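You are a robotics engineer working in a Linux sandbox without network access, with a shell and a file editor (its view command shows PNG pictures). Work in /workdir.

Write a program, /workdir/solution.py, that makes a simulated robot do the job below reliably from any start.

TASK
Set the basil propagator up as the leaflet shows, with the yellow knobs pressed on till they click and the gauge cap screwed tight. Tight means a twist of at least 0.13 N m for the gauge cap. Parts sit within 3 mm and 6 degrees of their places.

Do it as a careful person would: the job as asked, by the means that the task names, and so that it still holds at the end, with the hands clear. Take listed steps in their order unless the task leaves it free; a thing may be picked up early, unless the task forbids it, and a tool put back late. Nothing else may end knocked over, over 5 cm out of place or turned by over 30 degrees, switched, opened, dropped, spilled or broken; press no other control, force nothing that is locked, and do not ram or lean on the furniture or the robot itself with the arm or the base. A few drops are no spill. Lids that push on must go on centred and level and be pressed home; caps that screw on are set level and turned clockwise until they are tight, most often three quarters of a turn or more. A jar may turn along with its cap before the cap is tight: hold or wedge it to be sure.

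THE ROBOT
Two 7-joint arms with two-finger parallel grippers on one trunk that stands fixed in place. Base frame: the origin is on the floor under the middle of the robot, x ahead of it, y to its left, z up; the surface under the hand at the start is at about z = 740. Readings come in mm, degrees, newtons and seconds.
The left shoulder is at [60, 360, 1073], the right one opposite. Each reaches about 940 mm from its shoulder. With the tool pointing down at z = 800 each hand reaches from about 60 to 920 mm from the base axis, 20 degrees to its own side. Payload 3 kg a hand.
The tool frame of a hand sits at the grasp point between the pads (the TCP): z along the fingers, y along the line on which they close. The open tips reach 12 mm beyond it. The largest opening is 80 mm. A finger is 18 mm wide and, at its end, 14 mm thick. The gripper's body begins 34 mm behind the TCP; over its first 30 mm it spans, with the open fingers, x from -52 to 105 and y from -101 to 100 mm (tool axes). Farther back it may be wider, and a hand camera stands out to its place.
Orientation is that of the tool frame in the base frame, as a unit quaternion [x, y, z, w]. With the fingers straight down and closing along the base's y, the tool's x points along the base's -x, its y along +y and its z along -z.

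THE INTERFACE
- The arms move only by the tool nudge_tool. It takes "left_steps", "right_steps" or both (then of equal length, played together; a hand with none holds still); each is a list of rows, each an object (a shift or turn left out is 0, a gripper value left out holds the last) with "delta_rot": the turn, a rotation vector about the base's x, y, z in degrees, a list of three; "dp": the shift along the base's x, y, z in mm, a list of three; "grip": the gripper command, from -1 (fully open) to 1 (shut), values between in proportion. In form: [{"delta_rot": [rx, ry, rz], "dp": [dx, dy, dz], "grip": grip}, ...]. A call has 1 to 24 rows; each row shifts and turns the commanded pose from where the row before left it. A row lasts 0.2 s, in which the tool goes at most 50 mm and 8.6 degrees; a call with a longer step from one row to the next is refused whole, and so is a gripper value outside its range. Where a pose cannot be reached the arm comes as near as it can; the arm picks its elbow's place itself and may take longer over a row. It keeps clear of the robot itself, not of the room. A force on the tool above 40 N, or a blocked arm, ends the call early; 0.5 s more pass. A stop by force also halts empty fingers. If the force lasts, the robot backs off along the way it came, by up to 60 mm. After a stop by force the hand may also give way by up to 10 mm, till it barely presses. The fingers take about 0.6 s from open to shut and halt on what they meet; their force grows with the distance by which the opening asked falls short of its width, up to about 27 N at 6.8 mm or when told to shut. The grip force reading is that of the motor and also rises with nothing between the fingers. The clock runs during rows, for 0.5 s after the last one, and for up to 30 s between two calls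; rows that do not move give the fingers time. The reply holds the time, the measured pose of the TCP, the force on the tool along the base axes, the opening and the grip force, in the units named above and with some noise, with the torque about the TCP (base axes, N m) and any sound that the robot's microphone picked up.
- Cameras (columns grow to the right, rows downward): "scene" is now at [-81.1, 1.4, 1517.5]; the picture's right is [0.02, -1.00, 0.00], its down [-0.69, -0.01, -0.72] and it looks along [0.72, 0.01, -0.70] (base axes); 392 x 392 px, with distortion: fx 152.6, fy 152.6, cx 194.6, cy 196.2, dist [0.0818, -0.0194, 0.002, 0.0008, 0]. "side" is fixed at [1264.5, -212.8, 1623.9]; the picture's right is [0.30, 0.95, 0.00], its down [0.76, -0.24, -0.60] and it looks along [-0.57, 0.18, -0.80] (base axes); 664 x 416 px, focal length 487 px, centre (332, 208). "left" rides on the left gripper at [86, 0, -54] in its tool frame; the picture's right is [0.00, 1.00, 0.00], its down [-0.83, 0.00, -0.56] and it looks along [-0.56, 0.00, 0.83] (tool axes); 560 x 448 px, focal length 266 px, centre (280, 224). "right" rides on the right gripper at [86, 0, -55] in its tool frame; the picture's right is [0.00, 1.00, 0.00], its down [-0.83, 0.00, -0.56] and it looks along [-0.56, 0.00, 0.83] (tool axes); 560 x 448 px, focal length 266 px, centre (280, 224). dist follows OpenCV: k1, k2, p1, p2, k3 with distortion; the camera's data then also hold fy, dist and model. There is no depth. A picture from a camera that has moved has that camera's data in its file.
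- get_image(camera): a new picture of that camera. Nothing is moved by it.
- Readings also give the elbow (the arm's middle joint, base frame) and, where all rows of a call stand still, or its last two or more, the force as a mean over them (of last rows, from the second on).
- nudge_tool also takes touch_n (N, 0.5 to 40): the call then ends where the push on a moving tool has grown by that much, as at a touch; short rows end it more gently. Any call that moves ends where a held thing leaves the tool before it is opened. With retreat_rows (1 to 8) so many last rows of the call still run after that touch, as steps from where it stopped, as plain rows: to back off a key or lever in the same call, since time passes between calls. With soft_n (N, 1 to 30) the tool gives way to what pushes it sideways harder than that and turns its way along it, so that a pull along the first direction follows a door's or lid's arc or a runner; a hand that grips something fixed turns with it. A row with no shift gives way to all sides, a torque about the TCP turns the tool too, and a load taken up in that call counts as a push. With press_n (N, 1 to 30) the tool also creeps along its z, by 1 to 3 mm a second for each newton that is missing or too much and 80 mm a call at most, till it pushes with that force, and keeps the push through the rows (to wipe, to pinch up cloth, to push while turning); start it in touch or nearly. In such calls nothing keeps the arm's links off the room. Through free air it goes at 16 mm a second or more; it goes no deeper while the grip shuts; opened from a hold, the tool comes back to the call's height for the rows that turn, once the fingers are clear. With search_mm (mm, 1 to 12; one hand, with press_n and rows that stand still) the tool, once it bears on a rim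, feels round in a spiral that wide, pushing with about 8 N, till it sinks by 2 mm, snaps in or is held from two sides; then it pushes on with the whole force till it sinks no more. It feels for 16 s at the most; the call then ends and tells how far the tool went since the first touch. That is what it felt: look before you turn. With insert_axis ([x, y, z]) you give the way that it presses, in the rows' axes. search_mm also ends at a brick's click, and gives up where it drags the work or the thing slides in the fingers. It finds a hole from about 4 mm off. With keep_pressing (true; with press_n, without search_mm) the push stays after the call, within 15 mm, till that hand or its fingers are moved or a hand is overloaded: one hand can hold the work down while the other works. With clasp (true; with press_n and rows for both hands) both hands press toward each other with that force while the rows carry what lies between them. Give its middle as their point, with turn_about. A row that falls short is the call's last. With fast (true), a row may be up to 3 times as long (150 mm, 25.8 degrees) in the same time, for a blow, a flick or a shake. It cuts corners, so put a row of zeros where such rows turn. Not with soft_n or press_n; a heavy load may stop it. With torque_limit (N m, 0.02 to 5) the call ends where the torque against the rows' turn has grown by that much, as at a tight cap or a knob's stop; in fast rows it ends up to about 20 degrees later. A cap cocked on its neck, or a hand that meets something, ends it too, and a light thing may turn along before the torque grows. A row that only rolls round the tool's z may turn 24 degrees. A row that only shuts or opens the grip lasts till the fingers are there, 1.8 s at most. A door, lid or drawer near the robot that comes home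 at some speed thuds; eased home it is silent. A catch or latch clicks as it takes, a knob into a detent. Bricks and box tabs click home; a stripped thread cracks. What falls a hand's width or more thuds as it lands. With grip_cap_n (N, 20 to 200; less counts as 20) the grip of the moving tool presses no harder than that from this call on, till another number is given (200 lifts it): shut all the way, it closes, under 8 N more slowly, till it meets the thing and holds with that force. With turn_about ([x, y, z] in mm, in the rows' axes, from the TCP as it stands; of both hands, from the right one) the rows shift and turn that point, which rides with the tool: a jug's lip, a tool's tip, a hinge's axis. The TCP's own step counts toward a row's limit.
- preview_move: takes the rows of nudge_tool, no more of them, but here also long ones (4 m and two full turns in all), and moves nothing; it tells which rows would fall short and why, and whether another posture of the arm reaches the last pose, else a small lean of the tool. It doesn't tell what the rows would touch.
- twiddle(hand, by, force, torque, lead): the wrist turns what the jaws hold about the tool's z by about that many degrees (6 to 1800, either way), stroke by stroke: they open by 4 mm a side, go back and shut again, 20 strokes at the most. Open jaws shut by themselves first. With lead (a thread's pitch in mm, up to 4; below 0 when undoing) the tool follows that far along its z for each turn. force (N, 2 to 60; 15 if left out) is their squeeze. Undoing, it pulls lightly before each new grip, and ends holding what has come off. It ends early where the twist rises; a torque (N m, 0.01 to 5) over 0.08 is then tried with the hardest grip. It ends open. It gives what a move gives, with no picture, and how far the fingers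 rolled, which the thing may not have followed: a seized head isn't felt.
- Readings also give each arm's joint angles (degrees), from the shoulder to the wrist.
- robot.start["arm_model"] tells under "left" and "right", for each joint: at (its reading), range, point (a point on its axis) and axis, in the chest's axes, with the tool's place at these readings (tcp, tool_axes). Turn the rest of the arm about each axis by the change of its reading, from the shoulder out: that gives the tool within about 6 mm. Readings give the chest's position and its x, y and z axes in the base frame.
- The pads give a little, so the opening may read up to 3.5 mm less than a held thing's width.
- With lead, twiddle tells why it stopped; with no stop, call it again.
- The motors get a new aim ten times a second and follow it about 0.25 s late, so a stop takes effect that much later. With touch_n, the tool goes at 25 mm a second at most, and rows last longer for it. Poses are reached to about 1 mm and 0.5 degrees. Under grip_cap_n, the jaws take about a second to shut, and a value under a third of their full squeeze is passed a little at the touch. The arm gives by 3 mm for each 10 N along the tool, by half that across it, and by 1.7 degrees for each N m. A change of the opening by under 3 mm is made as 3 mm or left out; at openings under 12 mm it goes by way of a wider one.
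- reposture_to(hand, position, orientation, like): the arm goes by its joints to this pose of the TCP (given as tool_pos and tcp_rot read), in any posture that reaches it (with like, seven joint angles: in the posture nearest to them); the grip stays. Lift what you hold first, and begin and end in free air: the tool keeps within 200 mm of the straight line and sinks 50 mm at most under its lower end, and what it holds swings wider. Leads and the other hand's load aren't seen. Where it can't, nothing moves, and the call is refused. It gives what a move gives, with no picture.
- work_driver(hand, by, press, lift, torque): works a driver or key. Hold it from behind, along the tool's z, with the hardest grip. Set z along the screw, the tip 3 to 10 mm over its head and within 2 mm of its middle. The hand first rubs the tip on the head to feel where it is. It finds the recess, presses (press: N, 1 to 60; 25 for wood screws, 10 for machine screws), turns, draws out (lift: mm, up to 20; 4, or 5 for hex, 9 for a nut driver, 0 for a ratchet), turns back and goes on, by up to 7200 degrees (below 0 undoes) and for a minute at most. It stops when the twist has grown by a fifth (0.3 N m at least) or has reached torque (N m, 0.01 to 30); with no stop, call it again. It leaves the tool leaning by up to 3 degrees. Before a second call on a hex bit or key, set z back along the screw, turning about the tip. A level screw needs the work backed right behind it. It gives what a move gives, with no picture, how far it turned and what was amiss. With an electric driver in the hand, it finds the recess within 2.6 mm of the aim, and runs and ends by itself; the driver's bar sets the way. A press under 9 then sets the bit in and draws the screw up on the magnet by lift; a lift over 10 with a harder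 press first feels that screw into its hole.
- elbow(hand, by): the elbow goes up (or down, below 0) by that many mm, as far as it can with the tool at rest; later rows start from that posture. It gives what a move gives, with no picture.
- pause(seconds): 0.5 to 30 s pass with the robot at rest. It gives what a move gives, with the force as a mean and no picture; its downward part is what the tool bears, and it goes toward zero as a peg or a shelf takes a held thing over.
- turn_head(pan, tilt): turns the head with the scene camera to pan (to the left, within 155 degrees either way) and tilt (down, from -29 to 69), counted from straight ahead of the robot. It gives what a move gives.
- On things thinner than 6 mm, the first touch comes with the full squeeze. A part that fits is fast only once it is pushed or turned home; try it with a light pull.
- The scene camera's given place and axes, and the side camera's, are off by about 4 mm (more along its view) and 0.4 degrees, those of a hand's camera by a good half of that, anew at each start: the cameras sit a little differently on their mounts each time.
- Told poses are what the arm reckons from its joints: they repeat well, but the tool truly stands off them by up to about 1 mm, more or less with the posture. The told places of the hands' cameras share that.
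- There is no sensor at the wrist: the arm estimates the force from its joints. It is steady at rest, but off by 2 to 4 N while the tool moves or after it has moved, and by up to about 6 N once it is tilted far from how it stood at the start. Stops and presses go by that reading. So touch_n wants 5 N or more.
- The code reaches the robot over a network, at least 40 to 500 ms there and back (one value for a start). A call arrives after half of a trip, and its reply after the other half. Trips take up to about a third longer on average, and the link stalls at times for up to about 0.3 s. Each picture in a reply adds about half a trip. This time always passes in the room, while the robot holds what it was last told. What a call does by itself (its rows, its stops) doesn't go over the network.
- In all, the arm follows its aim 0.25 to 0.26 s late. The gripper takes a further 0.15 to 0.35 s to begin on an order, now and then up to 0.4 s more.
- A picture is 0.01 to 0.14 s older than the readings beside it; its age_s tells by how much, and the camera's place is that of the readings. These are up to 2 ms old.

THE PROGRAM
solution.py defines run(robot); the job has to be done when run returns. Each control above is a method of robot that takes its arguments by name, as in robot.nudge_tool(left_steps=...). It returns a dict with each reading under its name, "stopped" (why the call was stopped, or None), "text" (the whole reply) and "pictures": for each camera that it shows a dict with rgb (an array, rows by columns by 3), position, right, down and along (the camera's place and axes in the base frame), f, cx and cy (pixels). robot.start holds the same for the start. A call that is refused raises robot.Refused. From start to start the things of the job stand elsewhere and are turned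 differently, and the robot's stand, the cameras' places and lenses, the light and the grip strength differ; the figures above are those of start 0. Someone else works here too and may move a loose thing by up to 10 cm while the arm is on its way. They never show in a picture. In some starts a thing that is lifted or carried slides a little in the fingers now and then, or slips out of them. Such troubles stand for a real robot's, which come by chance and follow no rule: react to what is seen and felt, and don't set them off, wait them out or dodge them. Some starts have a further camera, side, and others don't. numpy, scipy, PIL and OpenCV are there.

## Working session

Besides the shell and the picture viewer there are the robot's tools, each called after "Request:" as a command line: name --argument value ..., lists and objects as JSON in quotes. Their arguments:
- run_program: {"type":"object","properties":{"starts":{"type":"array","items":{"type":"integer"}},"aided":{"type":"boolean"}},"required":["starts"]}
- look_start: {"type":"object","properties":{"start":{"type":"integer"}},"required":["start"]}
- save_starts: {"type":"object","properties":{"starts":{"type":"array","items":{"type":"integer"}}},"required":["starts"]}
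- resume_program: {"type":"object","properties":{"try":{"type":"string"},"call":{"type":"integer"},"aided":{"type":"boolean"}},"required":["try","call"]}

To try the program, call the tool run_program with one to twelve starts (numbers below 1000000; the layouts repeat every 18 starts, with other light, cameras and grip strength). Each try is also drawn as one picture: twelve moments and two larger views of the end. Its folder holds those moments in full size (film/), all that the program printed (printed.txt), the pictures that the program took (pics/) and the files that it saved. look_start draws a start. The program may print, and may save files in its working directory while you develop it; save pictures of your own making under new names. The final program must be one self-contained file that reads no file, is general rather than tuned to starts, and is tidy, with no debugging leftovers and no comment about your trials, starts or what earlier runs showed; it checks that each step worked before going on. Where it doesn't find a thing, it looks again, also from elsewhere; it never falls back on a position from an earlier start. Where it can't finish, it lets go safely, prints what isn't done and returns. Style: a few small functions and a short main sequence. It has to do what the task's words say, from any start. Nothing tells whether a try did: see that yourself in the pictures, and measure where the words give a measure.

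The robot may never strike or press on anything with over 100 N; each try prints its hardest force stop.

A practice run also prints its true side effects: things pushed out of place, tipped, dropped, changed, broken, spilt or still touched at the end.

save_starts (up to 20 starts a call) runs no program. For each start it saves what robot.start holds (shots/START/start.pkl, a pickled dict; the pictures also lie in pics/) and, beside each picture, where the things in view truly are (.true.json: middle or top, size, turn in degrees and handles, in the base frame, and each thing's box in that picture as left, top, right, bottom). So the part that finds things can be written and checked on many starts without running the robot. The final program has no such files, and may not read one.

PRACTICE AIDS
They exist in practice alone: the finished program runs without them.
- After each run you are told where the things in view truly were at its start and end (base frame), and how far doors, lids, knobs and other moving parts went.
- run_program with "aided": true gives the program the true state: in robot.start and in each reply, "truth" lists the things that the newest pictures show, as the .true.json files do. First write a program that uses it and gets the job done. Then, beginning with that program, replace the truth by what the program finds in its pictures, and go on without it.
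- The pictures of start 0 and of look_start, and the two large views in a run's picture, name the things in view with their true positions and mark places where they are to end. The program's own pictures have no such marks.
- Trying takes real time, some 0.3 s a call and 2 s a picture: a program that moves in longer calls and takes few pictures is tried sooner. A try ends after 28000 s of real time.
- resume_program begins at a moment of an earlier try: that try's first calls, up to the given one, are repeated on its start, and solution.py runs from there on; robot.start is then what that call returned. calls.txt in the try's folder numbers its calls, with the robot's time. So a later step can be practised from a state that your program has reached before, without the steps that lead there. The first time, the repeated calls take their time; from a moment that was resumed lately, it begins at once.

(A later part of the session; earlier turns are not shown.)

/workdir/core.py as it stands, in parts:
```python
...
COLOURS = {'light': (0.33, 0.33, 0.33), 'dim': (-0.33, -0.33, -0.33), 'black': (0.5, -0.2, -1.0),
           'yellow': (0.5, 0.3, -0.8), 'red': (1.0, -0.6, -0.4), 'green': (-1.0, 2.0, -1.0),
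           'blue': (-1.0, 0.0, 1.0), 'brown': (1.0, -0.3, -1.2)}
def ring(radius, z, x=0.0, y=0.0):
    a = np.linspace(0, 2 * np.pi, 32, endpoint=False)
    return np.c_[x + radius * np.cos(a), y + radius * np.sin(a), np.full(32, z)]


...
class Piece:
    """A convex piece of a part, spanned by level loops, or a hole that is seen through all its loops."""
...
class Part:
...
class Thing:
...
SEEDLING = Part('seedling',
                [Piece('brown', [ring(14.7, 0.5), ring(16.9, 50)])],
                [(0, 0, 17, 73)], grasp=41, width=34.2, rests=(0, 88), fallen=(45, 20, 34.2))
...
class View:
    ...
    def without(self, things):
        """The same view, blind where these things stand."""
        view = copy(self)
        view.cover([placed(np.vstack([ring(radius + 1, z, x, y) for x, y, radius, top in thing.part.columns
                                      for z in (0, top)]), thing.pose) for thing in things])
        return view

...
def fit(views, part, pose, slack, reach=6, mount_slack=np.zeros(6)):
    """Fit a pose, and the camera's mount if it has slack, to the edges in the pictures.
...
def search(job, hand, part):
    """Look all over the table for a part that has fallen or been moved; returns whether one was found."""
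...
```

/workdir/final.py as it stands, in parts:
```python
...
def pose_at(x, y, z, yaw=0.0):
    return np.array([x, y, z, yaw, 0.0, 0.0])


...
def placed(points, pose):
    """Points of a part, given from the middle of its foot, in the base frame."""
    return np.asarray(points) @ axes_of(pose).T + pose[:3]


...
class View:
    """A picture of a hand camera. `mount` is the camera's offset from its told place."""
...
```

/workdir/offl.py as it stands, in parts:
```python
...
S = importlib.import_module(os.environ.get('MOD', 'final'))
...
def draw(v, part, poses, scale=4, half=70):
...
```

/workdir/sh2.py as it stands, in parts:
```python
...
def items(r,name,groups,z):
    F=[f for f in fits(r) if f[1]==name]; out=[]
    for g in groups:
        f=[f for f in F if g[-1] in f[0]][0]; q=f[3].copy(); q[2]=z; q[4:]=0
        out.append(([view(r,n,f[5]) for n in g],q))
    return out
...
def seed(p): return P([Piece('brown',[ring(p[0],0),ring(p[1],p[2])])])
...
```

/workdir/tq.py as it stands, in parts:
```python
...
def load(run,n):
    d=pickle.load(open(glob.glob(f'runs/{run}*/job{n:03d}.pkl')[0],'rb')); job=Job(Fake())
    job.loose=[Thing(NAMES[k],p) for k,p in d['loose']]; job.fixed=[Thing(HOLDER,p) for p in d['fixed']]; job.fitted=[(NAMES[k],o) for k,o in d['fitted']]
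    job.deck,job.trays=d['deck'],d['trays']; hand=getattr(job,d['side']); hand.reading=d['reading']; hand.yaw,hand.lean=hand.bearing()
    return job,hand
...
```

```bash
cd /workdir && cat > t_acc.py <<'EOF'
import pickle, glob, re, numpy as np, cv2, sys
import final as S
from offl import draw
from multiprocessing import Pool
np.set_printoptions(precision=1, suppress=True, linewidth=200)
def fits(d):
    f=open(d+'/fits.pkl','rb'); out=[]
    try:
        while True: out.append(pickle.load(f))
    except EOFError: return out
def view(d,n,mount):
    v=pickle.load(open(f'{d}/v{n:03d}.pkl','rb')); p=dict(v['pic']); p['rgb']=cv2.imdecode(p['rgb'],1)
    w=S.View(p,v['tcp'],v['axes'],v['opening'],mount.copy()); w.n=n; w.tcp=v['tcp']; w.tool=v['axes']; return w
def installs(d):
    """(part, offset, last look, short vector, looks)"""
    out=[]; cur=None
    for l in open(d+'/log.txt'):
        if l.startswith('INSTALL'):
            m=re.match(r'INSTALL (.*) (\(.*\))',l); cur=dict(part=m[1],off=eval(m[2]),looks=[],short=None,after=None,hand=[]); out.append(cur)
        elif cur is not None:
            if l.startswith('  look'):
                n=int(l.split()[1]); cur['looks'].append(n)
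                if cur['short'] is not None and cur['after'] is None: cur['after']=n
            elif l.startswith('in hand'): cur['hand'].append([float(x) for x in re.findall(r'-?\d+\.\d*',l)])
            elif l.startswith('short ['):
                cur['short']=np.array([float(x) for x in re.findall(r'-?\d+\.\d*',l)]); cur['after']=None; cur['before']=cur['looks'][-2:]
    return out
if __name__=='__main__':
    ims=[]
    for d in ['runs/041_start1026','runs/041_start1029','runs/041_start1033']:
        F=fits(d); row=[]
        for i in installs(d):
            if i['part']=='seedling':
                f=[f for f in F if f[0]==[i['after']] and f[1]=='deck'][0]
                v=view(d,i['after'],f[5]); seat=S.pose_at(*S.placed(i['off'],f[3]))
                row.append(draw(v,S.SEEDLING,[seat],scale=3,half=65))
        ims.append(np.hstack(row))
    cv2.imwrite('v/m.png',np.vstack(ims)[...,::-1])
EOF
python t_acc.py
```

```text
(no output)
```

View /workdir/v/m.png

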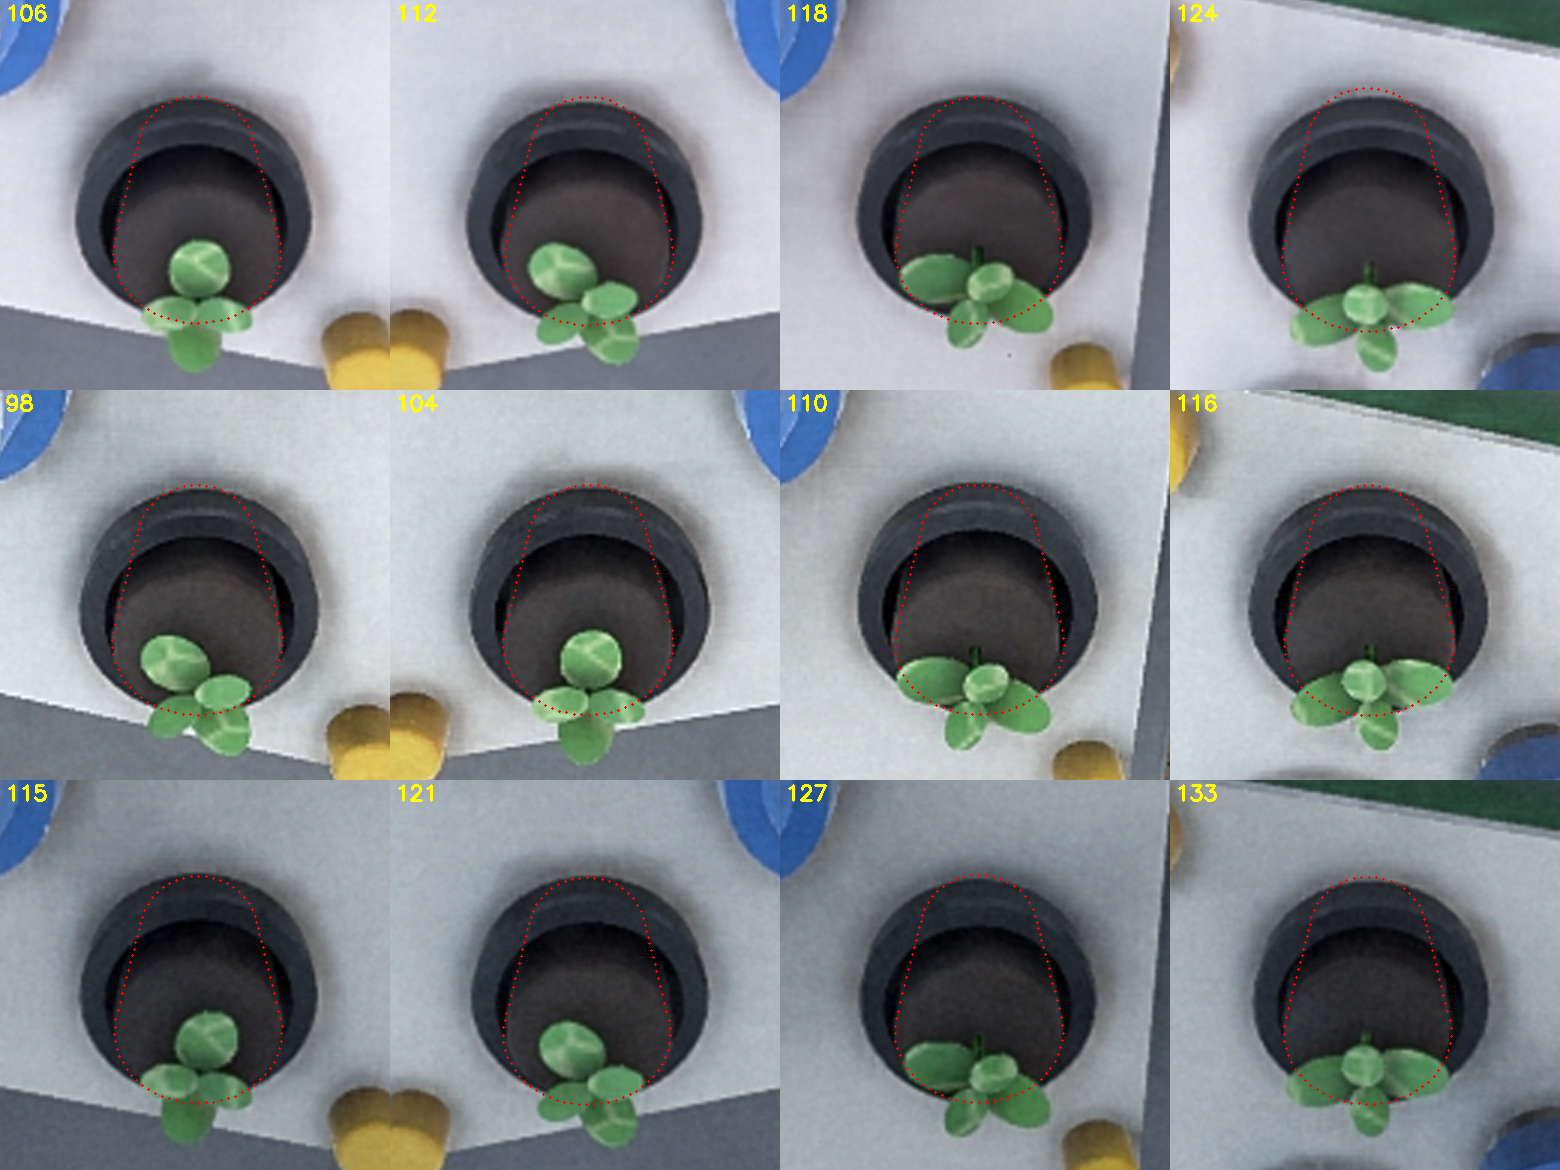

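```bash
cd /workdir && cat > t_acc2.py <<'EOF'
from t_acc import *
R={'pot':[], 'dome':[]}
for d in sorted(glob.glob('runs/041_start*')+glob.glob('runs/036_start*')+glob.glob('runs/034_start*')):
    try: F=fits(d); I=installs(d)
    except Exception as e: print(d,e); continue
    for i in I:
        if i['part'] in R and i['after']:
            f=[f for f in F if f[0]==[i['after']] and f[1]==i['part']]
            if not f or f[0][4]<0.5: continue
            f=f[0]
            v=pickle.load(open(f"{d}/v{i['after']:03d}.pkl",'rb')); A=v['axes']
            h=np.array([-A[0,0],-A[1,0]]); h/=np.linalg.norm(h); B=np.array([-h,[-h[1],h[0]]])   # rows: tool x, tool y (level)
            err=B@(f[3]-f[2])[:2]; sh=B@i['short'][:2]
            aim=np.zeros(2)
            if i['part']=='dome':
                p=[f for f in F if f[0]==i['before'] and f[1]=='pot']
                if not p: continue
                aim=B@(p[0][3]-p[0][2])[:2]/2
            H=np.array(i['hand'][-2:])
            lean=np.degrees(np.arcsin(-A[2,0]))
            R[i['part']].append(np.r_[err,sh,aim,H[0,:3],H[1,:3],lean,i['short'][2]])
np.set_printoptions(precision=2)
for k,r in R.items():
    r=np.array(r); r=r[np.hypot(r[:,0],r[:,1])<4]; print(k,len(r)); print(' cols err xy, short xy, aim xy, hand50 xyz, hand15 xyz, lean, short z'); print(' mean',r.mean(0)); print(' sd  ',r.std(0))
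    for ax in (0,1):
        X=np.c_[r[:,2+ax],r[:,4+ax],r[:,6+ax],r[:,9+ax],r[:,11],np.ones(len(r))]
        c,*_=np.linalg.lstsq(X,r[:,ax],rcond=None); print('  axis',ax,'coef short,aim,h50,h15,hz,const',c,'resid',(r[:,ax]-X@c).std().round(2))
    e=np.hypot(r[:,0],r[:,1]); print('  |err|',np.percentile(e,[50,75,90,95,100]))
    print(r[np.argsort(-e)[:8]])
EOF
python t_acc2.py
```

```text
pot 144
 cols err xy, short xy, aim xy, hand50 xyz, hand15 xyz, lean, short z
 mean [ 0.55 -0.06 -0.09 -0.    0.    0.    0.59 -0.04 -0.27  1.08 -0.05 -0.46  0.64  0.3 ]
 sd   [0.63 0.65 0.37 0.32 0.   0.   0.46 0.66 0.71 0.41 0.46 0.52 2.66 0.4 ]
  axis 0 coef short,aim,h50,h15,hz,const [0.71 0.   0.01 0.42 0.35 0.32] resid 0.52
  axis 1 coef short,aim,h50,h15,hz,const [ 0.76 -0.   -0.12  0.66 -0.03 -0.04] resid 0.54
  |err| [0.95 1.31 1.6  1.76 2.05]
[[ 2.05  0.01  0.66  0.12  0.    0.    0.7  -0.6   0.1   1.   -0.1   0.1   0.42 -0.  ]
 [ 2.   -0.27  0.42 -0.27  0.    0.    0.9  -0.8  -0.3   1.4  -0.1   0.5  -0.24  0.1 ]
 [ 1.44  1.38 -0.2   0.61  0.    0.    0.5   0.8   0.1   0.5   1.    0.2  -0.13  0.5 ]
 [ 0.96 -1.71  0.11 -0.28  0.    0.    0.7  -1.    0.5   1.2  -1.3   0.5   0.11  0.7 ]
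 [ 1.74 -0.82  0.63 -0.58  0.    0.    1.2  -0.5  -1.1   1.7  -0.3  -1.2  -0.13  0.5 ]
 [ 1.53 -1.11  0.69  0.52  0.    0.    1.1  -0.4   0.4   1.6  -0.8  -0.1  -0.21  0.2 ]
 [ 1.79 -0.01  0.51  0.05  0.    0.    0.3  -0.3  -0.4   0.9  -0.   -0.5  -0.08 -0.5 ]
 [ 1.76  0.08  0.    0.    0.    0.    0.5  -0.4  -0.6   1.3  -0.1  -1.    0.08  0.4 ]]
dome 144
 cols err xy, short xy, aim xy, hand50 xyz, hand15 xyz, lean, short z
 mean [-0.02 -0.11 -0.09 -0.06  0.21 -0.04  0.5   0.05  0.92  0.54 -0.07  0.56  0.5   0.34]
 sd   [0.72 0.78 0.32 0.32 0.26 0.36 0.36 0.6  1.25 0.38 0.45 0.53 1.68 0.39]
  axis 0 coef short,aim,h50,h15,hz,const [ 0.74  1.09  0.36  0.78  0.23 -0.9 ] resid 0.39
  axis 1 coef short,aim,h50,h15,hz,const [ 0.82  1.03  0.07  0.69  0.16 -0.05] resid 0.49
  |err| [0.89 1.24 1.65 1.81 2.3 ]
[[-0.91  2.11 -0.09 -0.04  0.02  0.78  0.2   1.    0.9   0.1   1.    0.4  -0.16  0.5 ]
 [-1.59  1.58 -0.55 -0.27 -0.25  0.67  0.    0.2   0.1   0.4   0.8   0.6   0.14  0.9 ]
 [ 0.6  -2.02  0.04  0.28  0.36 -0.48  0.7  -0.8   1.    0.9  -0.9   0.2   0.04  0.1 ]
 [ 0.66 -1.87  0.31 -0.63  0.44 -0.71  1.1  -1.    0.3   1.2  -0.7   0.7  -0.1   0.2 ]
 [-1.91 -0.56 -0.22 -0.04 -0.24  0.25  0.    0.7   0.3  -0.3   0.1  -0.    0.04  0.1 ]
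 [ 0.23 -1.89 -0.31 -0.56  0.02 -0.59  1.4  -0.5   0.6   1.2  -0.3   0.4   0.13  0.6 ]
 [-0.77  1.73  0.27 -0.08 -0.09  0.42  0.4   0.8   0.2   0.4   0.8   0.4   6.17  1.  ]
 [ 0.79 -1.63  0.13  0.18  0.24 -0.46  0.6  -0.5   0.4   0.7  -1.    0.6  -0.22  0.  ]]
```

```bash
cd /workdir && cat > t_acc3.py <<'EOF'
from t_acc import *
S.COLOURS['soil']=(1.0,-0.4,-0.1)
TOP=S.Part('seedling',[S.Piece('soil',[S.ring(16.9,50)])],S.SEEDLING.columns)
def one(d):
    try: F=fits(d); I=installs(d)
    except Exception as e: return [],[]
    rows=[];ims=[]
    for i in I:
        if i['part']=='seedling' and i['after']:
            f=[f for f in F if f[0]==[i['after']] and f[1]=='deck']
            p=[f for f in F if f[0]==i['before'] and f[1]=='pot']
            if not f or not p: continue
            f=f[0]; v=view(d,i['after'],f[5]); seat=S.pose_at(*S.placed(i['off'],f[3])); A=v.tool
            h=np.array([-A[0,0],-A[1,0]]); h/=np.linalg.norm(h); B=np.array([-h,[-h[1],h[0]]])
            pose,m=S.fit([v],TOP,seat,S.SHIFT,6)
            pot,pm=S.fit([v.without([S.Thing(S.SEEDLING,seat+[0,0,0,0,0,0])]) if 0 else v],S.POT_RIM,seat-[0,0,5,0,0,0],S.SHIFT,6)
            H=np.array(i['hand'][-2:])
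            rows.append(np.r_[B@(pose-seat)[:2],m,B@i['short'][:2],B@(p[0][3]-p[0][2])[:2],B@(pot-seat)[:2],H[0,:3],H[1,:3],len(i['hand'])])
            ims.append(draw(v,TOP,[pose],scale=3,half=50))
    return rows,ims
if __name__=='__main__':
    D=sorted(glob.glob('runs/041_start*')+glob.glob('runs/036_start*')+glob.glob('runs/034_start*'))
    with Pool(2) as p: R=p.map(one,D)
    r=np.array([x for a,_ in R for x in a]); ims=[x for _,a in R for x in a]
    np.save('v/seed.npy',r)
    np.set_printoptions(precision=2)
    print(len(r),'cols err xy, m, short xy, pot before xy, pot after xy, h50 xyz, h15 xyz, n'); print(r.mean(0)); print(r.std(0))
    e=np.hypot(r[:,0],r[:,1]); print(np.percentile(e,[50,75,90,95,100]),np.percentile(r[:,2],[0,5,50,100]))
    o=np.argsort(-e); print(r[o[:10]])
    for ax in (0,1):
        X=np.c_[r[:,3+ax],r[:,5+ax],r[:,9+ax],r[:,11],r[:,12+ax],r[:,14],np.ones(len(r))]
        c,*_=np.linalg.lstsq(X,r[:,ax],rcond=None); print('axis',ax,'short,pot,h50,h50z,h15,h15z,const',c,'resid',(r[:,ax]-X@c).std().round(2))
    k=list(o[:10])+list(o[60:65])
    cv2.imwrite('v/m.png',np.vstack([np.hstack([ims[j] for j in k[a:a+5]]) for a in (0,5,10)])[...,::-1])
EOF
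python t_acc3.py
```

```text
143 cols err xy, m, short xy, pot before xy, pot after xy, h50 xyz, h15 xyz, n
[ 0.76 -0.03  0.59 -0.08 -0.02  0.24  0.01  0.54 -0.01 -0.2   0.07 -1.58  0.3   0.01 -1.42  3.07]
[0.9  0.64 0.07 0.34 0.33 0.61 0.62 0.67 0.68 0.33 0.54 0.6  0.23 0.39 0.74 0.51]
[0.95 1.47 2.19 2.7  3.7 ] [0.33 0.48 0.59 0.77]
[[ 3.64  0.69  0.52 -0.21 -0.19  1.53  0.12  1.68  0.11 -0.5   1.   -1.9  -0.    0.3  -2.4   3.  ]
 [ 3.36 -0.33  0.62  0.09 -0.11  1.01 -0.39  1.79 -0.43  0.8  -0.4  -1.    0.5   0.2  -0.8   3.  ]
 [ 2.85 -0.77  0.56 -0.41 -0.19  0.94 -0.36  1.18 -0.38  0.2   0.8  -1.9   0.4   0.3  -2.4   3.  ]
 [ 1.13  2.58  0.74 -0.27  0.16  0.65  1.03  0.84  0.99  0.3   1.3  -1.3  -0.3   0.9  -1.2   3.  ]
 [ 2.68  0.74  0.56 -0.21  0.09  1.3   0.84  1.72  0.79  0.3  -0.   -0.7   0.3   0.6  -1.    3.  ]
 [ 2.74 -0.24  0.64 -0.3   0.02  0.62 -0.85  1.07 -0.8   0.6  -0.6  -1.5   0.6  -0.1  -1.7   3.  ]
 [ 2.73 -0.14  0.65  0.61  0.15  1.17  0.12  1.6   0.12  0.4  -0.5  -1.1   0.2   0.2  -1.8   3.  ]
 [ 2.61 -0.72  0.6   0.29 -0.41  0.7  -0.34  1.01 -0.28  0.8  -0.1  -0.6   0.2  -0.3  -0.4   3.  ]
 [ 2.37  1.11  0.63  0.34  0.24  0.79 -0.49  1.1   0.21  0.1   0.3  -0.6   0.    0.1  -1.2   3.  ]
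 [ 2.6   0.14  0.46  0.43 -0.13 -0.22 -0.13  0.16 -0.09 -0.1   0.3  -1.5   0.3  -0.2  -1.8   3.  ]]
axis 0 short,pot,h50,h50z,h15,h15z,const [ 0.86  0.43  1.12  0.14 -0.51 -0.08  1.2 ] resid 0.69
axis 1 short,pot,h50,h50z,h15,h15z,const [0.7  0.44 0.16 0.07 0.49 0.04 0.13] resid 0.41
```

View /workdir/v/m.png

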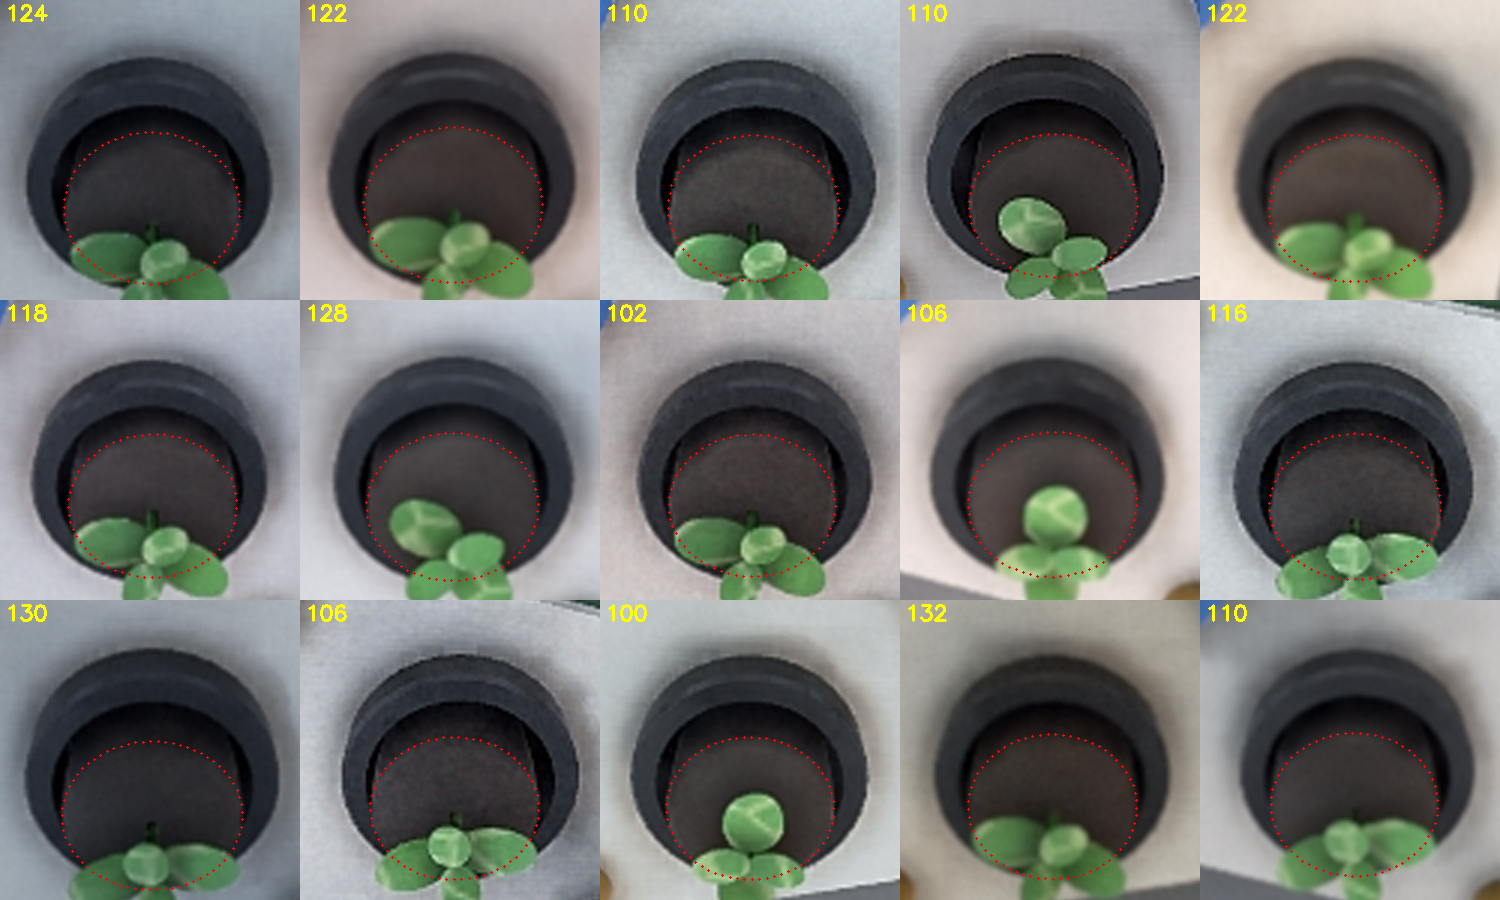

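```bash
cd /workdir && cat > t_acc4.py <<'EOF'
from t_acc import *
rows={'pot':[],'dome':[]}
def num(s): return np.array([float(x) for x in re.findall(r'-?\d+\.\d*',s)])
for d in sorted(glob.glob('runs/041_start*')+glob.glob('runs/036_start*')+glob.glob('runs/034_start*')):
    try: F=fits(d); I=installs(d)
    except Exception as e: continue
    pre={}; last=None; 
    for l in open(d+'/log.txt'):
        if l.startswith('#'):
            m=re.search(r'\[([-\d., ]+)\] F',l)
            if m: last=num(m[1])
        elif l.startswith('  look'): pre[int(l.split()[1])]=last
    for i in I:
        if i['part'] in rows and i['after']:
            f=[f for f in F if f[0]==[i['after']] and f[1]==i['part']]
            if not f or f[0][4]<0.5: continue
            f=f[0]; out=[]
            V=[pickle.load(open(f"{d}/v{n:03d}.pkl",'rb')) for n in i['before']+[i['after']]]
            A=V[2]['axes']; y=A[:,1]
            aim=0
            if i['part']=='dome':
                p=[g for g in F if g[0]==i['before'] and g[1]=='pot']
                if not p: continue
                aim=(p[0][3]-p[0][2])[:3]@y/2
            dk=[g for g in F if g[0]==i['before'] and g[1]=='deck'][0]; dk2=[g for g in F if g[0]==[i['after']] and g[1]=='deck'][0]
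            err=(f[3]-f[2])[:3]@y-aim-i['short']@y
            s=[(v['tcp']-pre[n])@y for v,n in zip(V,i['before'])]
            cam=[(np.array(v['pic']['position'])-v['tcp'])@v['axes'] for v in V]
            H=np.array(i['hand'][-2:])
            tilt=[(h[3]*y[0]+h[4]*y[1], h[3]*A[0,0]+h[4]*A[1,0]) for h in H]
            rows[i['part']].append([err,s[0],s[1],H[0,1]-s[0],H[1,1]-s[1],cam[0][1],cam[1][1],tilt[1][1],(S.placed(i['off'],dk2[3])-S.placed(i['off'],dk[3]))@y])
np.set_printoptions(precision=2)
for k,r in rows.items():
    r=np.array(r); r=r[abs(r[:,0])<3]; print(k,len(r),'err, s50, s15, d50, d15, camy50, camy15, tilt x, deck change'); print(r.mean(0)); print(r.std(0))
    X=np.c_[r[:,1:],np.ones(len(r))]; c,*_=np.linalg.lstsq(X,r[:,0],rcond=None); print(c,(r[:,0]-X@c).std()); print(np.corrcoef(r.T)[0])
EOF
python t_acc4.py
```

```text
pot 144 err, s50, s15, d50, d15, camy50, camy15, tilt x, deck change
[-0.05 -0.01 -0.04 -0.03 -0.01 -0.05 -0.05 -0.01  0.17]
[0.61 0.13 0.2  0.63 0.43 0.65 0.64 0.19 0.74]
[-0.01  0.63 -0.1   0.84  0.73 -0.87  0.42 -0.4   0.04] 0.4280994089298636
[ 1.    0.03  0.15  0.11  0.38  0.17  0.16  0.18 -0.48]
dome 144 err, s50, s15, d50, d15, camy50, camy15, tilt x, deck change
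[ 0.   -0.   -0.12  0.05  0.06 -0.06 -0.06 -0.06 -0.06]
[0.59 0.13 0.17 0.59 0.41 0.65 0.67 0.36 0.24]
[ 0.45  0.32 -0.07  0.7   0.66 -0.59  0.38 -0.72 -0.02] 0.43223916658479605
[ 1.    0.19  0.19  0.31  0.5   0.4   0.36  0.27 -0.3 ]
```

```bash
cd /workdir && grep -n "in hand \[ 1.2 -1.3  0.5\]" runs/04[1]*/log.txt runs/03[46]*/log.txt | head -2; f=$(grep -l "in hand \[ 1.2 -1.3  0.5\]" runs/041*/log.txt runs/03[46]*/log.txt | head -1); n=$(grep -n "in hand \[ 1.2 -1.3  0.5\]" $f | head -1 | cut -d: -f1); sed -n "$((n-32)),$((n+14))p" $f | cut -c1-130
```

```text
runs/034_start287/log.txt:595:in hand [ 1.2 -1.3  0.5] [-0.4  0.3] 0.71
#365 612.4 nudge r n1  [653.5, -380.4, 961.1] F [1.4, 0.5, -1.4] Tz 0.14 w 60.1 
#366 615.2 nudge r n11  [617.7, -267.2, 909.8] F [1.7, -0.1, -0.7] Tz -0.05 w 60.1 
  look 69 right tcp [ 617.8 -267.4  910.1] yaw 49 lean 0 w 60.1
  fit pot v[69] -> [ 616.8 -267.6  742.3    0.     0.     0. ] d [-0.3 -0.   0.   0.   0.   0. ] m 0.90 
#369 621.0 nudge r n20  [616.7, -267.8, 910.5] F [1.0, -0.2, -1.7] Tz -0.02 w 60.1 
#370 622.4 nudge r n4  [616.3, -267.6, 832.5] F [2.3, 1.0, -0.1] Tz -0.06 w 60.1 
  look 70 right tcp [ 616.3 -267.6  832.8] yaw -41 lean 0 w 60.1
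  fit pot v[69, 70] -> [ 616.8 -267.8  742.9    0.     0.     0. ] d [-0.  -0.1  0.6  0.   0.   0. ] m 0.86 
  fit pot v[70] -> [ 616.9 -267.7  742.9    0.     0.     0. ] d [0.1 0.  0.  0.  0.  0. ] m 0.84 
#373 625.3 nudge r n5  [616.5, -267.5, 807.1] F [2.3, 0.2, -0.1] Tz 0.09 w 60.1 
#374 626.8 nudge r n4 {'touch_n': 6} [617.4, -268.0, 789.2] F [2.9, 0.1, -0.2] Tz 0.23 w 60.1 
cramped False short -0.23991473265573404
#375 628.0 nudge r n1  [617.4, -268.0, 789.2] F [2.8, 0.1, -0.3] Tz 0.22 w 48.6 
held 48.6 15.2
#376 630.0 nudge r n7  [617.4, -267.3, 951.4] F [2.1, 0.3, -1.0] Tz -0.2 w 48.6 
#377 633.3 nudge r n14  [680.9, 15.7, 951.8] F [1.2, -0.3, -1.6] Tz -0.12 w 48.6 
#378 634.5 nudge r n3  [681.4, 15.2, 900.7] F [0.6, 0.3, -0.8] Tz 0.06 w 48.6 
#379 635.3 nudge r n1  [681.5, 16.2, 901.6] F [0.1, 0.3, -1.1] Tz -0.02 w 48.6 
  look 71 right tcp [681.5  15.9 901.1] yaw 21 lean 0 w 48.6
  fit pot v[71] -> [679.4  14.  860.4  21.7  -0.4  -2.2] d [-1.3 -1.7  0.1  0.   0.1 -2.3] m 0.32 
  fit pot v[71] -> [680.5  14.5 854.8  21.7  -0.6  -0.1] d [-0.2 -1.2 -0.5  0.  -0.  -0.3] m 0.79 
  fit pot v[71] -> [680.6  14.5 854.8  21.7  -0.6  -0.1] d [-0.2 -1.2  3.4  0.  -0.  -0.3] m 0.79 
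  fit pot v[71] -> [681.7  15.3 851.8  21.7  -0.    0. ] d [ 0.9 -0.4  4.4  0.   0.5 -0.1] m 0.36 
  fit pot v[71] -> [681.1  14.7 842.5  21.7  -2.4   3. ] d [ 0.4 -1.  -0.8  0.  -1.8  2.8] m 0.18 
in hand [ 0.7 -1.   0.5] [-0.  -0.3] 0.79
#382 637.8 nudge r n3  [681.2, 16.3, 866.1] F [1.8, 0.2, -0.9] Tz 0.04 w 48.6 
  look 72 right tcp [681.4  16.  866.2] yaw 21 lean 0 w 48.6
  fit pot v[72] -> [679.1  14.6 825.4  21.7  -1.7   0.4] d [-1.5 -1.9  0.   0.  -1.7  0.3] m 0.33 
  fit pot v[72] -> [679.8  14.9 819.9  21.7  -0.3   0.3] d [-0.7 -1.6 -0.5  0.  -0.4  0.3] m 0.71 
  fit pot v[72] -> [679.8  14.9 817.6  21.7  -1.2   2.6] d [-0.8 -1.7  1.3  0.  -1.2  2.5] m 0.50 
  fit pot v[72] -> [679.4  14.7 812.8  21.7  -3.1   7.7] d [-1.1 -1.8  0.5  0.  -3.2  7.7] m 0.37 
  fit pot v[72] -> [680.4  16.  807.6  21.7  -1.    5. ] d [-0.1 -0.5 -0.7  0.  -1.1  4.9] m 0.20 
in hand [ 1.2 -1.3  0.5] [-0.4  0.3] 0.71
  fit deck v[71, 72] -> [641.5 -38.9 800.   91.8   0.    0. ] d [0.2 0.1 0.  0.  0.  0. ] m 0.91 
#385 640.2 nudge r n2  [681.4, 14.5, 853.5] F [0.9, 1.1, -0.4] Tz 0.09 w 48.6 
#386 643.9 nudge r n15 {'touch_n': 6} [681.7, 14.5, 818.6] F [1.8, -0.7, -1.2] Tz 0.1 w 48.6 
short [ 0.  -0.3  0.7]
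#387 644.9 nudge r n1  [681.7, 14.5, 818.6] F [1.7, -0.9, -0.9] Tz 0.11 w 59.5 
#388 647.1 nudge r n8  [681.6, 14.6, 909.2] F [1.7, 0.4, -1.5] Tz -0.18 w 59.5 
#389 647.9 nudge r n1  [680.7, 14.7, 910.1] F [1.9, -0.1, -1.0] Tz 0.02 w 59.5 
  look 73 right tcp [680.7  14.9 910.1] yaw 21 lean 0 w 59.5
  fit deck v[73] -> [641.5 -38.9 800.   91.8   0.    0. ] d [-0. -0.  0.  0.  0.  0.] m 0.94 
  fit pot v[73] -> [680.5  13.4 772.    0.    0.    0. ] d [-0.3 -1.9  0.   0.   0.   0. ] m 1.00 
INSTALL pot (-53, -41, -28)
FETCH pot [  0.    8.1 -16.6   6.7] [ 695.4 -269.7  742.     0.     0.     0. ] job009
#392 651.9 nudge r n1  [680.7, 14.9, 910.1] F [1.6, -0.2, -0.8] Tz 0.02 w 59.5 
#393 655.9 nudge r n17  [695.8, -269.2, 910.3] F [1.5, 0.4, -1.5] Tz 0.05 w 59.5 
```

```bash
cd /workdir && for r in 034_start287 036_start310 041_start1026; do ls -d runs/$r; grep -n "self.hold(thing.part" runs/$r/solution.py; done; sed -i "s#glob.glob('runs/041_start\*')+glob.glob('runs/036_start\*')+glob.glob('runs/034_start\*')#glob.glob('runs/041_start*')+glob.glob('runs/036_start*')#" t_acc2.py t_acc3.py t_acc4.py; python t_acc4.py; python t_acc2.py | grep -v "^ *\[" ; python t_acc3.py
```

```text
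runs/034_start287
584:        self.hold(thing.part, pose if slid else thing.pose)
runs/036_start310
610:        self.hold(thing.part, pose if slid else self.centred(thing.pose, (pose - thing.pose)[:3] * (match > 0.35)))
runs/041_start1026
613:        self.hold(thing.part, pose if slid else self.centred(thing.pose, shift))
pot 96 err, s50, s15, d50, d15, camy50, camy15, tilt x, deck change
[-0.05  0.   -0.04 -0.06 -0.01 -0.07 -0.09 -0.01  0.18]
[0.53 0.14 0.16 0.63 0.23 0.63 0.61 0.17 0.73]
[ 0.01  0.3  -0.06  0.65  0.63 -0.81  0.32 -0.4   0.02] 0.42096851077070657
[ 1.   -0.07  0.01 -0.22 -0.02 -0.19 -0.2   0.05 -0.53]
dome 96 err, s50, s15, d50, d15, camy50, camy15, tilt x, deck change
[-0.07  0.   -0.14  0.02 -0.01 -0.08 -0.11 -0.07 -0.07]
[0.45 0.14 0.17 0.56 0.22 0.59 0.62 0.32 0.25]
[ 0.42 -0.44 -0.25 -0.34  0.49 -0.25  0.13 -0.78 -0.16] 0.36492276111176103
[ 1.    0.13 -0.07 -0.1  -0.19  0.02 -0.09  0.01 -0.47]
pot 96
 cols err xy, short xy, aim xy, hand50 xyz, hand15 xyz, lean, short z
 mean [ 0.49 -0.08 -0.11 -0.03  0.    0.    0.54 -0.06 -0.27  1.04 -0.05 -0.46  0.64  0.34]
 sd   [0.69 0.56 0.37 0.3  0.   0.   0.48 0.67 0.81 0.44 0.26 0.53 2.71 0.39]
  axis 0 coef short,aim,h50,h15,hz,const [ 0.71 -0.   -0.04  0.59  0.31  0.12] resid 0.55
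  axis 1 coef short,aim,h50,h15,hz,const [ 0.7  -0.   -0.16 -0.03  0.07 -0.04] resid 0.5
  |err| [0.89 1.2  1.59 1.71 2.05]
dome 96
 cols err xy, short xy, aim xy, hand50 xyz, hand15 xyz, lean, short z
 mean [-0.01 -0.19 -0.11 -0.06  0.2  -0.06  0.53  0.03  0.95  0.55 -0.15  0.58  0.55  0.34]
 sd   [0.76 0.64 0.33 0.31 0.28 0.34 0.36 0.56 1.22 0.39 0.26 0.53 1.77 0.36]
  axis 0 coef short,aim,h50,h15,hz,const [ 0.69  0.94  0.33  0.9   0.24 -0.94] resid 0.42
  axis 1 coef short,aim,h50,h15,hz,const [ 1.13  0.94 -0.02 -0.36  0.13 -0.19] resid 0.43
  |err| [0.88 1.2  1.57 1.7  1.99]
95 cols err xy, m, short xy, pot before xy, pot after xy, h50 xyz, h15 xyz, n
[ 0.75 -0.13  0.59 -0.06 -0.02  0.18 -0.02  0.5  -0.06 -0.2  -0.04 -1.56  0.32 -0.05 -1.41  3.11]
[0.93 0.53 0.07 0.34 0.35 0.61 0.57 0.67 0.66 0.32 0.46 0.58 0.21 0.25 0.73 0.62]
[0.95 1.47 2.17 2.43 3.37] [0.33 0.46 0.59 0.73]
[[ 3.36 -0.33  0.62  0.09 -0.11  1.01 -0.39  1.79 -0.43  0.8  -0.4  -1.    0.5   0.2  -0.8   3.  ]
 [ 2.85 -0.77  0.56 -0.41 -0.19  0.94 -0.36  1.18 -0.38  0.2   0.8  -1.9   0.4   0.3  -2.4   3.  ]
 [ 2.74 -0.24  0.64 -0.3   0.02  0.62 -0.85  1.07 -0.8   0.6  -0.6  -1.5   0.6  -0.1  -1.7   3.  ]
 [ 2.73 -0.14  0.65  0.61  0.15  1.17  0.12  1.6   0.12  0.4  -0.5  -1.1   0.2   0.2  -1.8   3.  ]
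 [ 2.6   0.14  0.46  0.43 -0.13 -0.22 -0.13  0.16 -0.09 -0.1   0.3  -1.5   0.3  -0.2  -1.8   3.  ]
 [ 2.34 -0.24  0.63  0.1   0.02  0.75 -0.12  1.03  0.52 -0.1   0.1  -1.5  -0.1   0.3  -1.    6.  ]
 [ 2.21  0.46  0.62  0.84  0.37  1.35  0.02  1.9   0.04 -0.2  -0.6  -1.6   0.2  -0.   -1.2   3.  ]
 [ 2.21  0.21  0.54  0.66  0.37 -0.05 -0.09  0.35  0.16 -0.1  -0.1  -0.8   0.1   0.   -1.2   3.  ]
 [ 2.18 -0.25  0.48  0.4  -0.01  0.27  0.18  0.52  0.23  0.2  -1.4  -2.    0.6   0.2  -2.1   3.  ]
 [ 2.06 -0.7   0.56  0.13 -0.48 -0.57  0.2   0.3  -0.   -0.3  -0.2  -1.1   0.2  -0.7  -1.2   3.  ]]
axis 0 short,pot,h50,h50z,h15,h15z,const [ 0.96  0.36  1.56  0.02 -0.62 -0.06  1.19] resid 0.69
axis 1 short,pot,h50,h50z,h15,h15z,const [ 0.59  0.55  0.01 -0.03  0.09  0.11  0.01] resid 0.32
```

```bash
cd /workdir && for s in 1026 1027 1028; do f=runs/041_start$s/log.txt; n=$(grep -n "INSTALL pot" $f | head -1 | cut -d: -f1);  m=$(grep -n "INSTALL dome" $f | head -1 | cut -d: -f1); echo == $s; grep "fit deck" $f | grep "\[.*\]$" | tail -1 | cut -c1-170;  sed -n "$n,${m}p" $f | grep -E "INSTALL|fit deck" | cut -c1-120 | sed 's/  */ /g; s/ 800\. / /; s/ 0\. 0\. \]/]/g'; done
```

```text
== 1026
  fit deck v[76, 77, 78] -> [647.9  -4.5 800.   88.8   0.    0. ] d [-0.  0.  0.  0.  0.  0.] m 0.93 [-0.74, -1.74, -0.25, 0.11, -0.15, -0.21]
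INSTALL pot (53, -41, -28)
 fit deck v[83, 84] -> [648.1 -4.5 88.8] d [0.2 0. 0. 0.] m 0.92 
 fit deck v[85] -> [648.2 -4.6 88.8] d [ 0.1 -0.1 0. 0.] m 0.92 
INSTALL pot (-53, -41, -28)
 fit deck v[88, 89] -> [647.8 -4.6 88.8] d [-0.4 -0.1 0. -0.] m 0.90 
 fit deck v[90] -> [648.1 -3.4 88.6] d [ 0.4 1.2 0. -0.2] m 0.93 
INSTALL pot (53, 41, -28)
 fit deck v[93, 94] -> [648.2 -3. 88.7] d [0.1 0.4 0. 0.1] m 0.88 
 fit deck v[95] -> [647.5 -2.9 88.7] d [-0.8 0.1 0. 0.] m 0.95 
INSTALL pot (-53, 41, -28)
 fit deck v[98, 99] -> [646.7 -3.2 88.7] d [-0.8 -0.3 0. -0.] m 0.96 
 fit deck v[100] -> [646.7 -3.4 88.6] d [ 0. -0.2 0. -0.] m 0.99 
INSTALL seedling (53, -41, -23)
 fit deck v[104, 105] -> [647.4 -3.3 88.7] d [0.6 0.1 0. 0.] m 1.00 
 fit deck v[106] -> [647.3 -3.1 88.7] d [-0. 0.2 0. -0.] m 1.00 
INSTALL seedling (-53, -41, -23)
 fit deck v[110, 111] -> [647.2 -3.6 88.5] d [-0.2 -0.4 0. -0.2] m 1.00 
 fit deck v[112] -> [647.1 -3.6 88.5] d [-0.1 0. 0. 0.] m 1.00 
INSTALL seedling (53, 41, -23)
 fit deck v[116, 117] -> [647.3 -3.2 88.6] d [0.2 0.4 0. 0.1] m 1.00 
 fit deck v[118] -> [647.3 -3.2 88.6] d [ 0.1 -0.1 0. 0.] m 1.00 
INSTALL seedling (-53, 41, -23)
 fit deck v[122, 123] -> [646.8 -3.4 88.6] d [-0.6 -0.1 0. -0.] m 1.00 
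 fit deck v[124] -> [646.8 -3.3 88.6] d [0. 0.1 0. 0.] m 0.99 
INSTALL dome (53, -41, 6)
== 1027
  fit deck v[70, 71, 72] -> [625.9 -43.  800.   90.    0.    0. ] d [ 0. -0.  0. -0.  0.  0.] m 0.93 [-2.25, -0.76, 0.65, 0.0, 0.14, 0.15]
INSTALL pot (53, -41, -28)
 fit deck v[77, 78] -> [626.1 -43. 90.] d [ 0.2 -0.1 0. 0.] m 0.93 
 fit deck v[79] -> [626.1 -43.2 89.8] d [-0. -0.2 0. -0.3] m 0.95 
INSTALL pot (-53, -41, -28)
 fit deck v[82, 83] -> [626.3 -43.3 89.8] d [ 0.2 -0.1 0. -0.] m 0.91 
 fit deck v[84] -> [626.3 -43.3 89.7] d [-0. 0. 0. -0. 0. 0.] m 0.92 
INSTALL pot (53, 41, -28)
 fit deck v[87, 88] -> [626.2 -43.3 89.8] d [-0.1 0. 0. 0.1] m 0.91 
 fit deck v[89] -> [626. -43. 89.8] d [-0.2 0.3 0. -0.] m 0.93 
INSTALL pot (-53, 41, -28)
 fit deck v[92, 93] -> [625.6 -43.2 89.8] d [-0.5 -0.3 0. -0.] m 0.93 
 fit deck v[94] -> [625.8 -43.2 89.7] d [ 0.2 0. 0. -0.1] m 1.00 
INSTALL seedling (53, -41, -23)
 fit deck v[98, 99] -> [626.2 -43.1 89.8] d [0.5 0. 0. 0.1] m 1.00 
 fit deck v[100] -> [625.8 -42.9 89.7] d [-0.4 0.2 0. -0.] m 1.00 
INSTALL seedling (-53, -41, -23)
 fit deck v[104, 105] -> [626.1 -43.1 89.6] d [ 0.3 -0.2 0. -0.1] m 1.00 
 fit deck v[106] -> [626. -43.3 89.7] d [-0.1 -0.2 0. 0.] m 1.00 
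INSTALL seedling (53, 41, -23)
 fit deck v[110, 111] -> [626. -43.1 89.7] d [0.1 0.2 0. 0.] m 1.00 
 fit deck v[112] -> [626.1 -43.1 89.7] d [0.1 0.1 0. 0.] m 1.00 
INSTALL seedling (-53, 41, -23)
 fit deck v[116, 117] -> [625.6 -43.2 89.7] d [-0.6 -0.1 0. -0.] m 0.99 
 fit deck v[118] -> [625.7 -43.1 89.7] d [0.1 0.1 0. 0.] m 1.00 
INSTALL dome (53, -41, 6)
== 1028
  fit deck v[58, 59, 60] -> [641.9 -54.7 800.   88.5   0.    0. ] d [-0.  0.  0. -0.  0.  0.] m 0.91 [-1.02, 0.1, 5.24, -0.07, 0.12, 0.14]
INSTALL pot (53, -41, -28)
 fit deck v[65, 66] -> [641.9 -54.8 88.6] d [ 0. -0. 0. 0.1] m 0.90 
 fit deck v[67] -> [642.1 -55.1 88.6] d [ 0.2 -0.4 0. 0.] m 0.96 
INSTALL pot (-53, -41, -28)
 fit deck v[70, 71] -> [642.3 -55.3 88.5] d [ 0.2 -0.1 0. -0.1] m 0.93 
 fit deck v[72] -> [642.2 -55.3 88.5] d [-0.1 -0. 0. -0.] m 0.95 
INSTALL pot (53, 41, -28)
 fit deck v[75, 76] -> [641.2 -55. 88.6] d [-1. 0.3 0. 0.1] m 0.87 
 fit deck v[77] -> [641.1 -55. 88.6] d [-0.1 0. 0. 0.] m 0.96 
INSTALL pot (-53, 41, -28)
 fit deck v[80, 81] -> [641.6 -55.5 88.6] d [ 0.5 -0.5 0. 0.] m 0.92 
 fit deck v[82] -> [641.8 -55.7 88.6] d [ 0.2 -0.2 0. -0.] m 0.98 
INSTALL seedling (53, -41, -23)
 fit deck v[86, 87] -> [641.8 -55. 88.6] d [-0. 0.6 0. 0.] m 1.00 
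 fit deck v[88] -> [641.8 -54.9 88.6] d [-0. 0.1 0. 0.] m 1.00 
INSTALL seedling (-53, -41, -23)
 fit deck v[92, 93] -> [642. -55.2 88.4] d [ 0.2 -0.3 0. -0.2] m 1.00 
 fit deck v[94] -> [641.8 -55.1 88.5] d [-0.2 0.1 0. 0.1] m 1.00 
INSTALL seedling (53, 41, -23)
 fit deck v[98, 99] -> [641.8 -55.4 88.5] d [ 0. -0.3 0. 0.] m 0.99 
 fit deck v[100] -> [641.8 -55.4 88.5] d [-0. -0. 0. 0. 0. 0.] m 1.00 
INSTALL seedling (-53, 41, -23)
 fit deck v[104, 105] -> [641.7 -55.5 88.6] d [-0.1 -0.1 0. 0.] m 0.99 
 fit deck v[106] -> [641.7 -55.5 88.6] d [ 0. -0. 0. 0. 0. 0.] m 0.97 
INSTALL dome (53, -41, 6)
```

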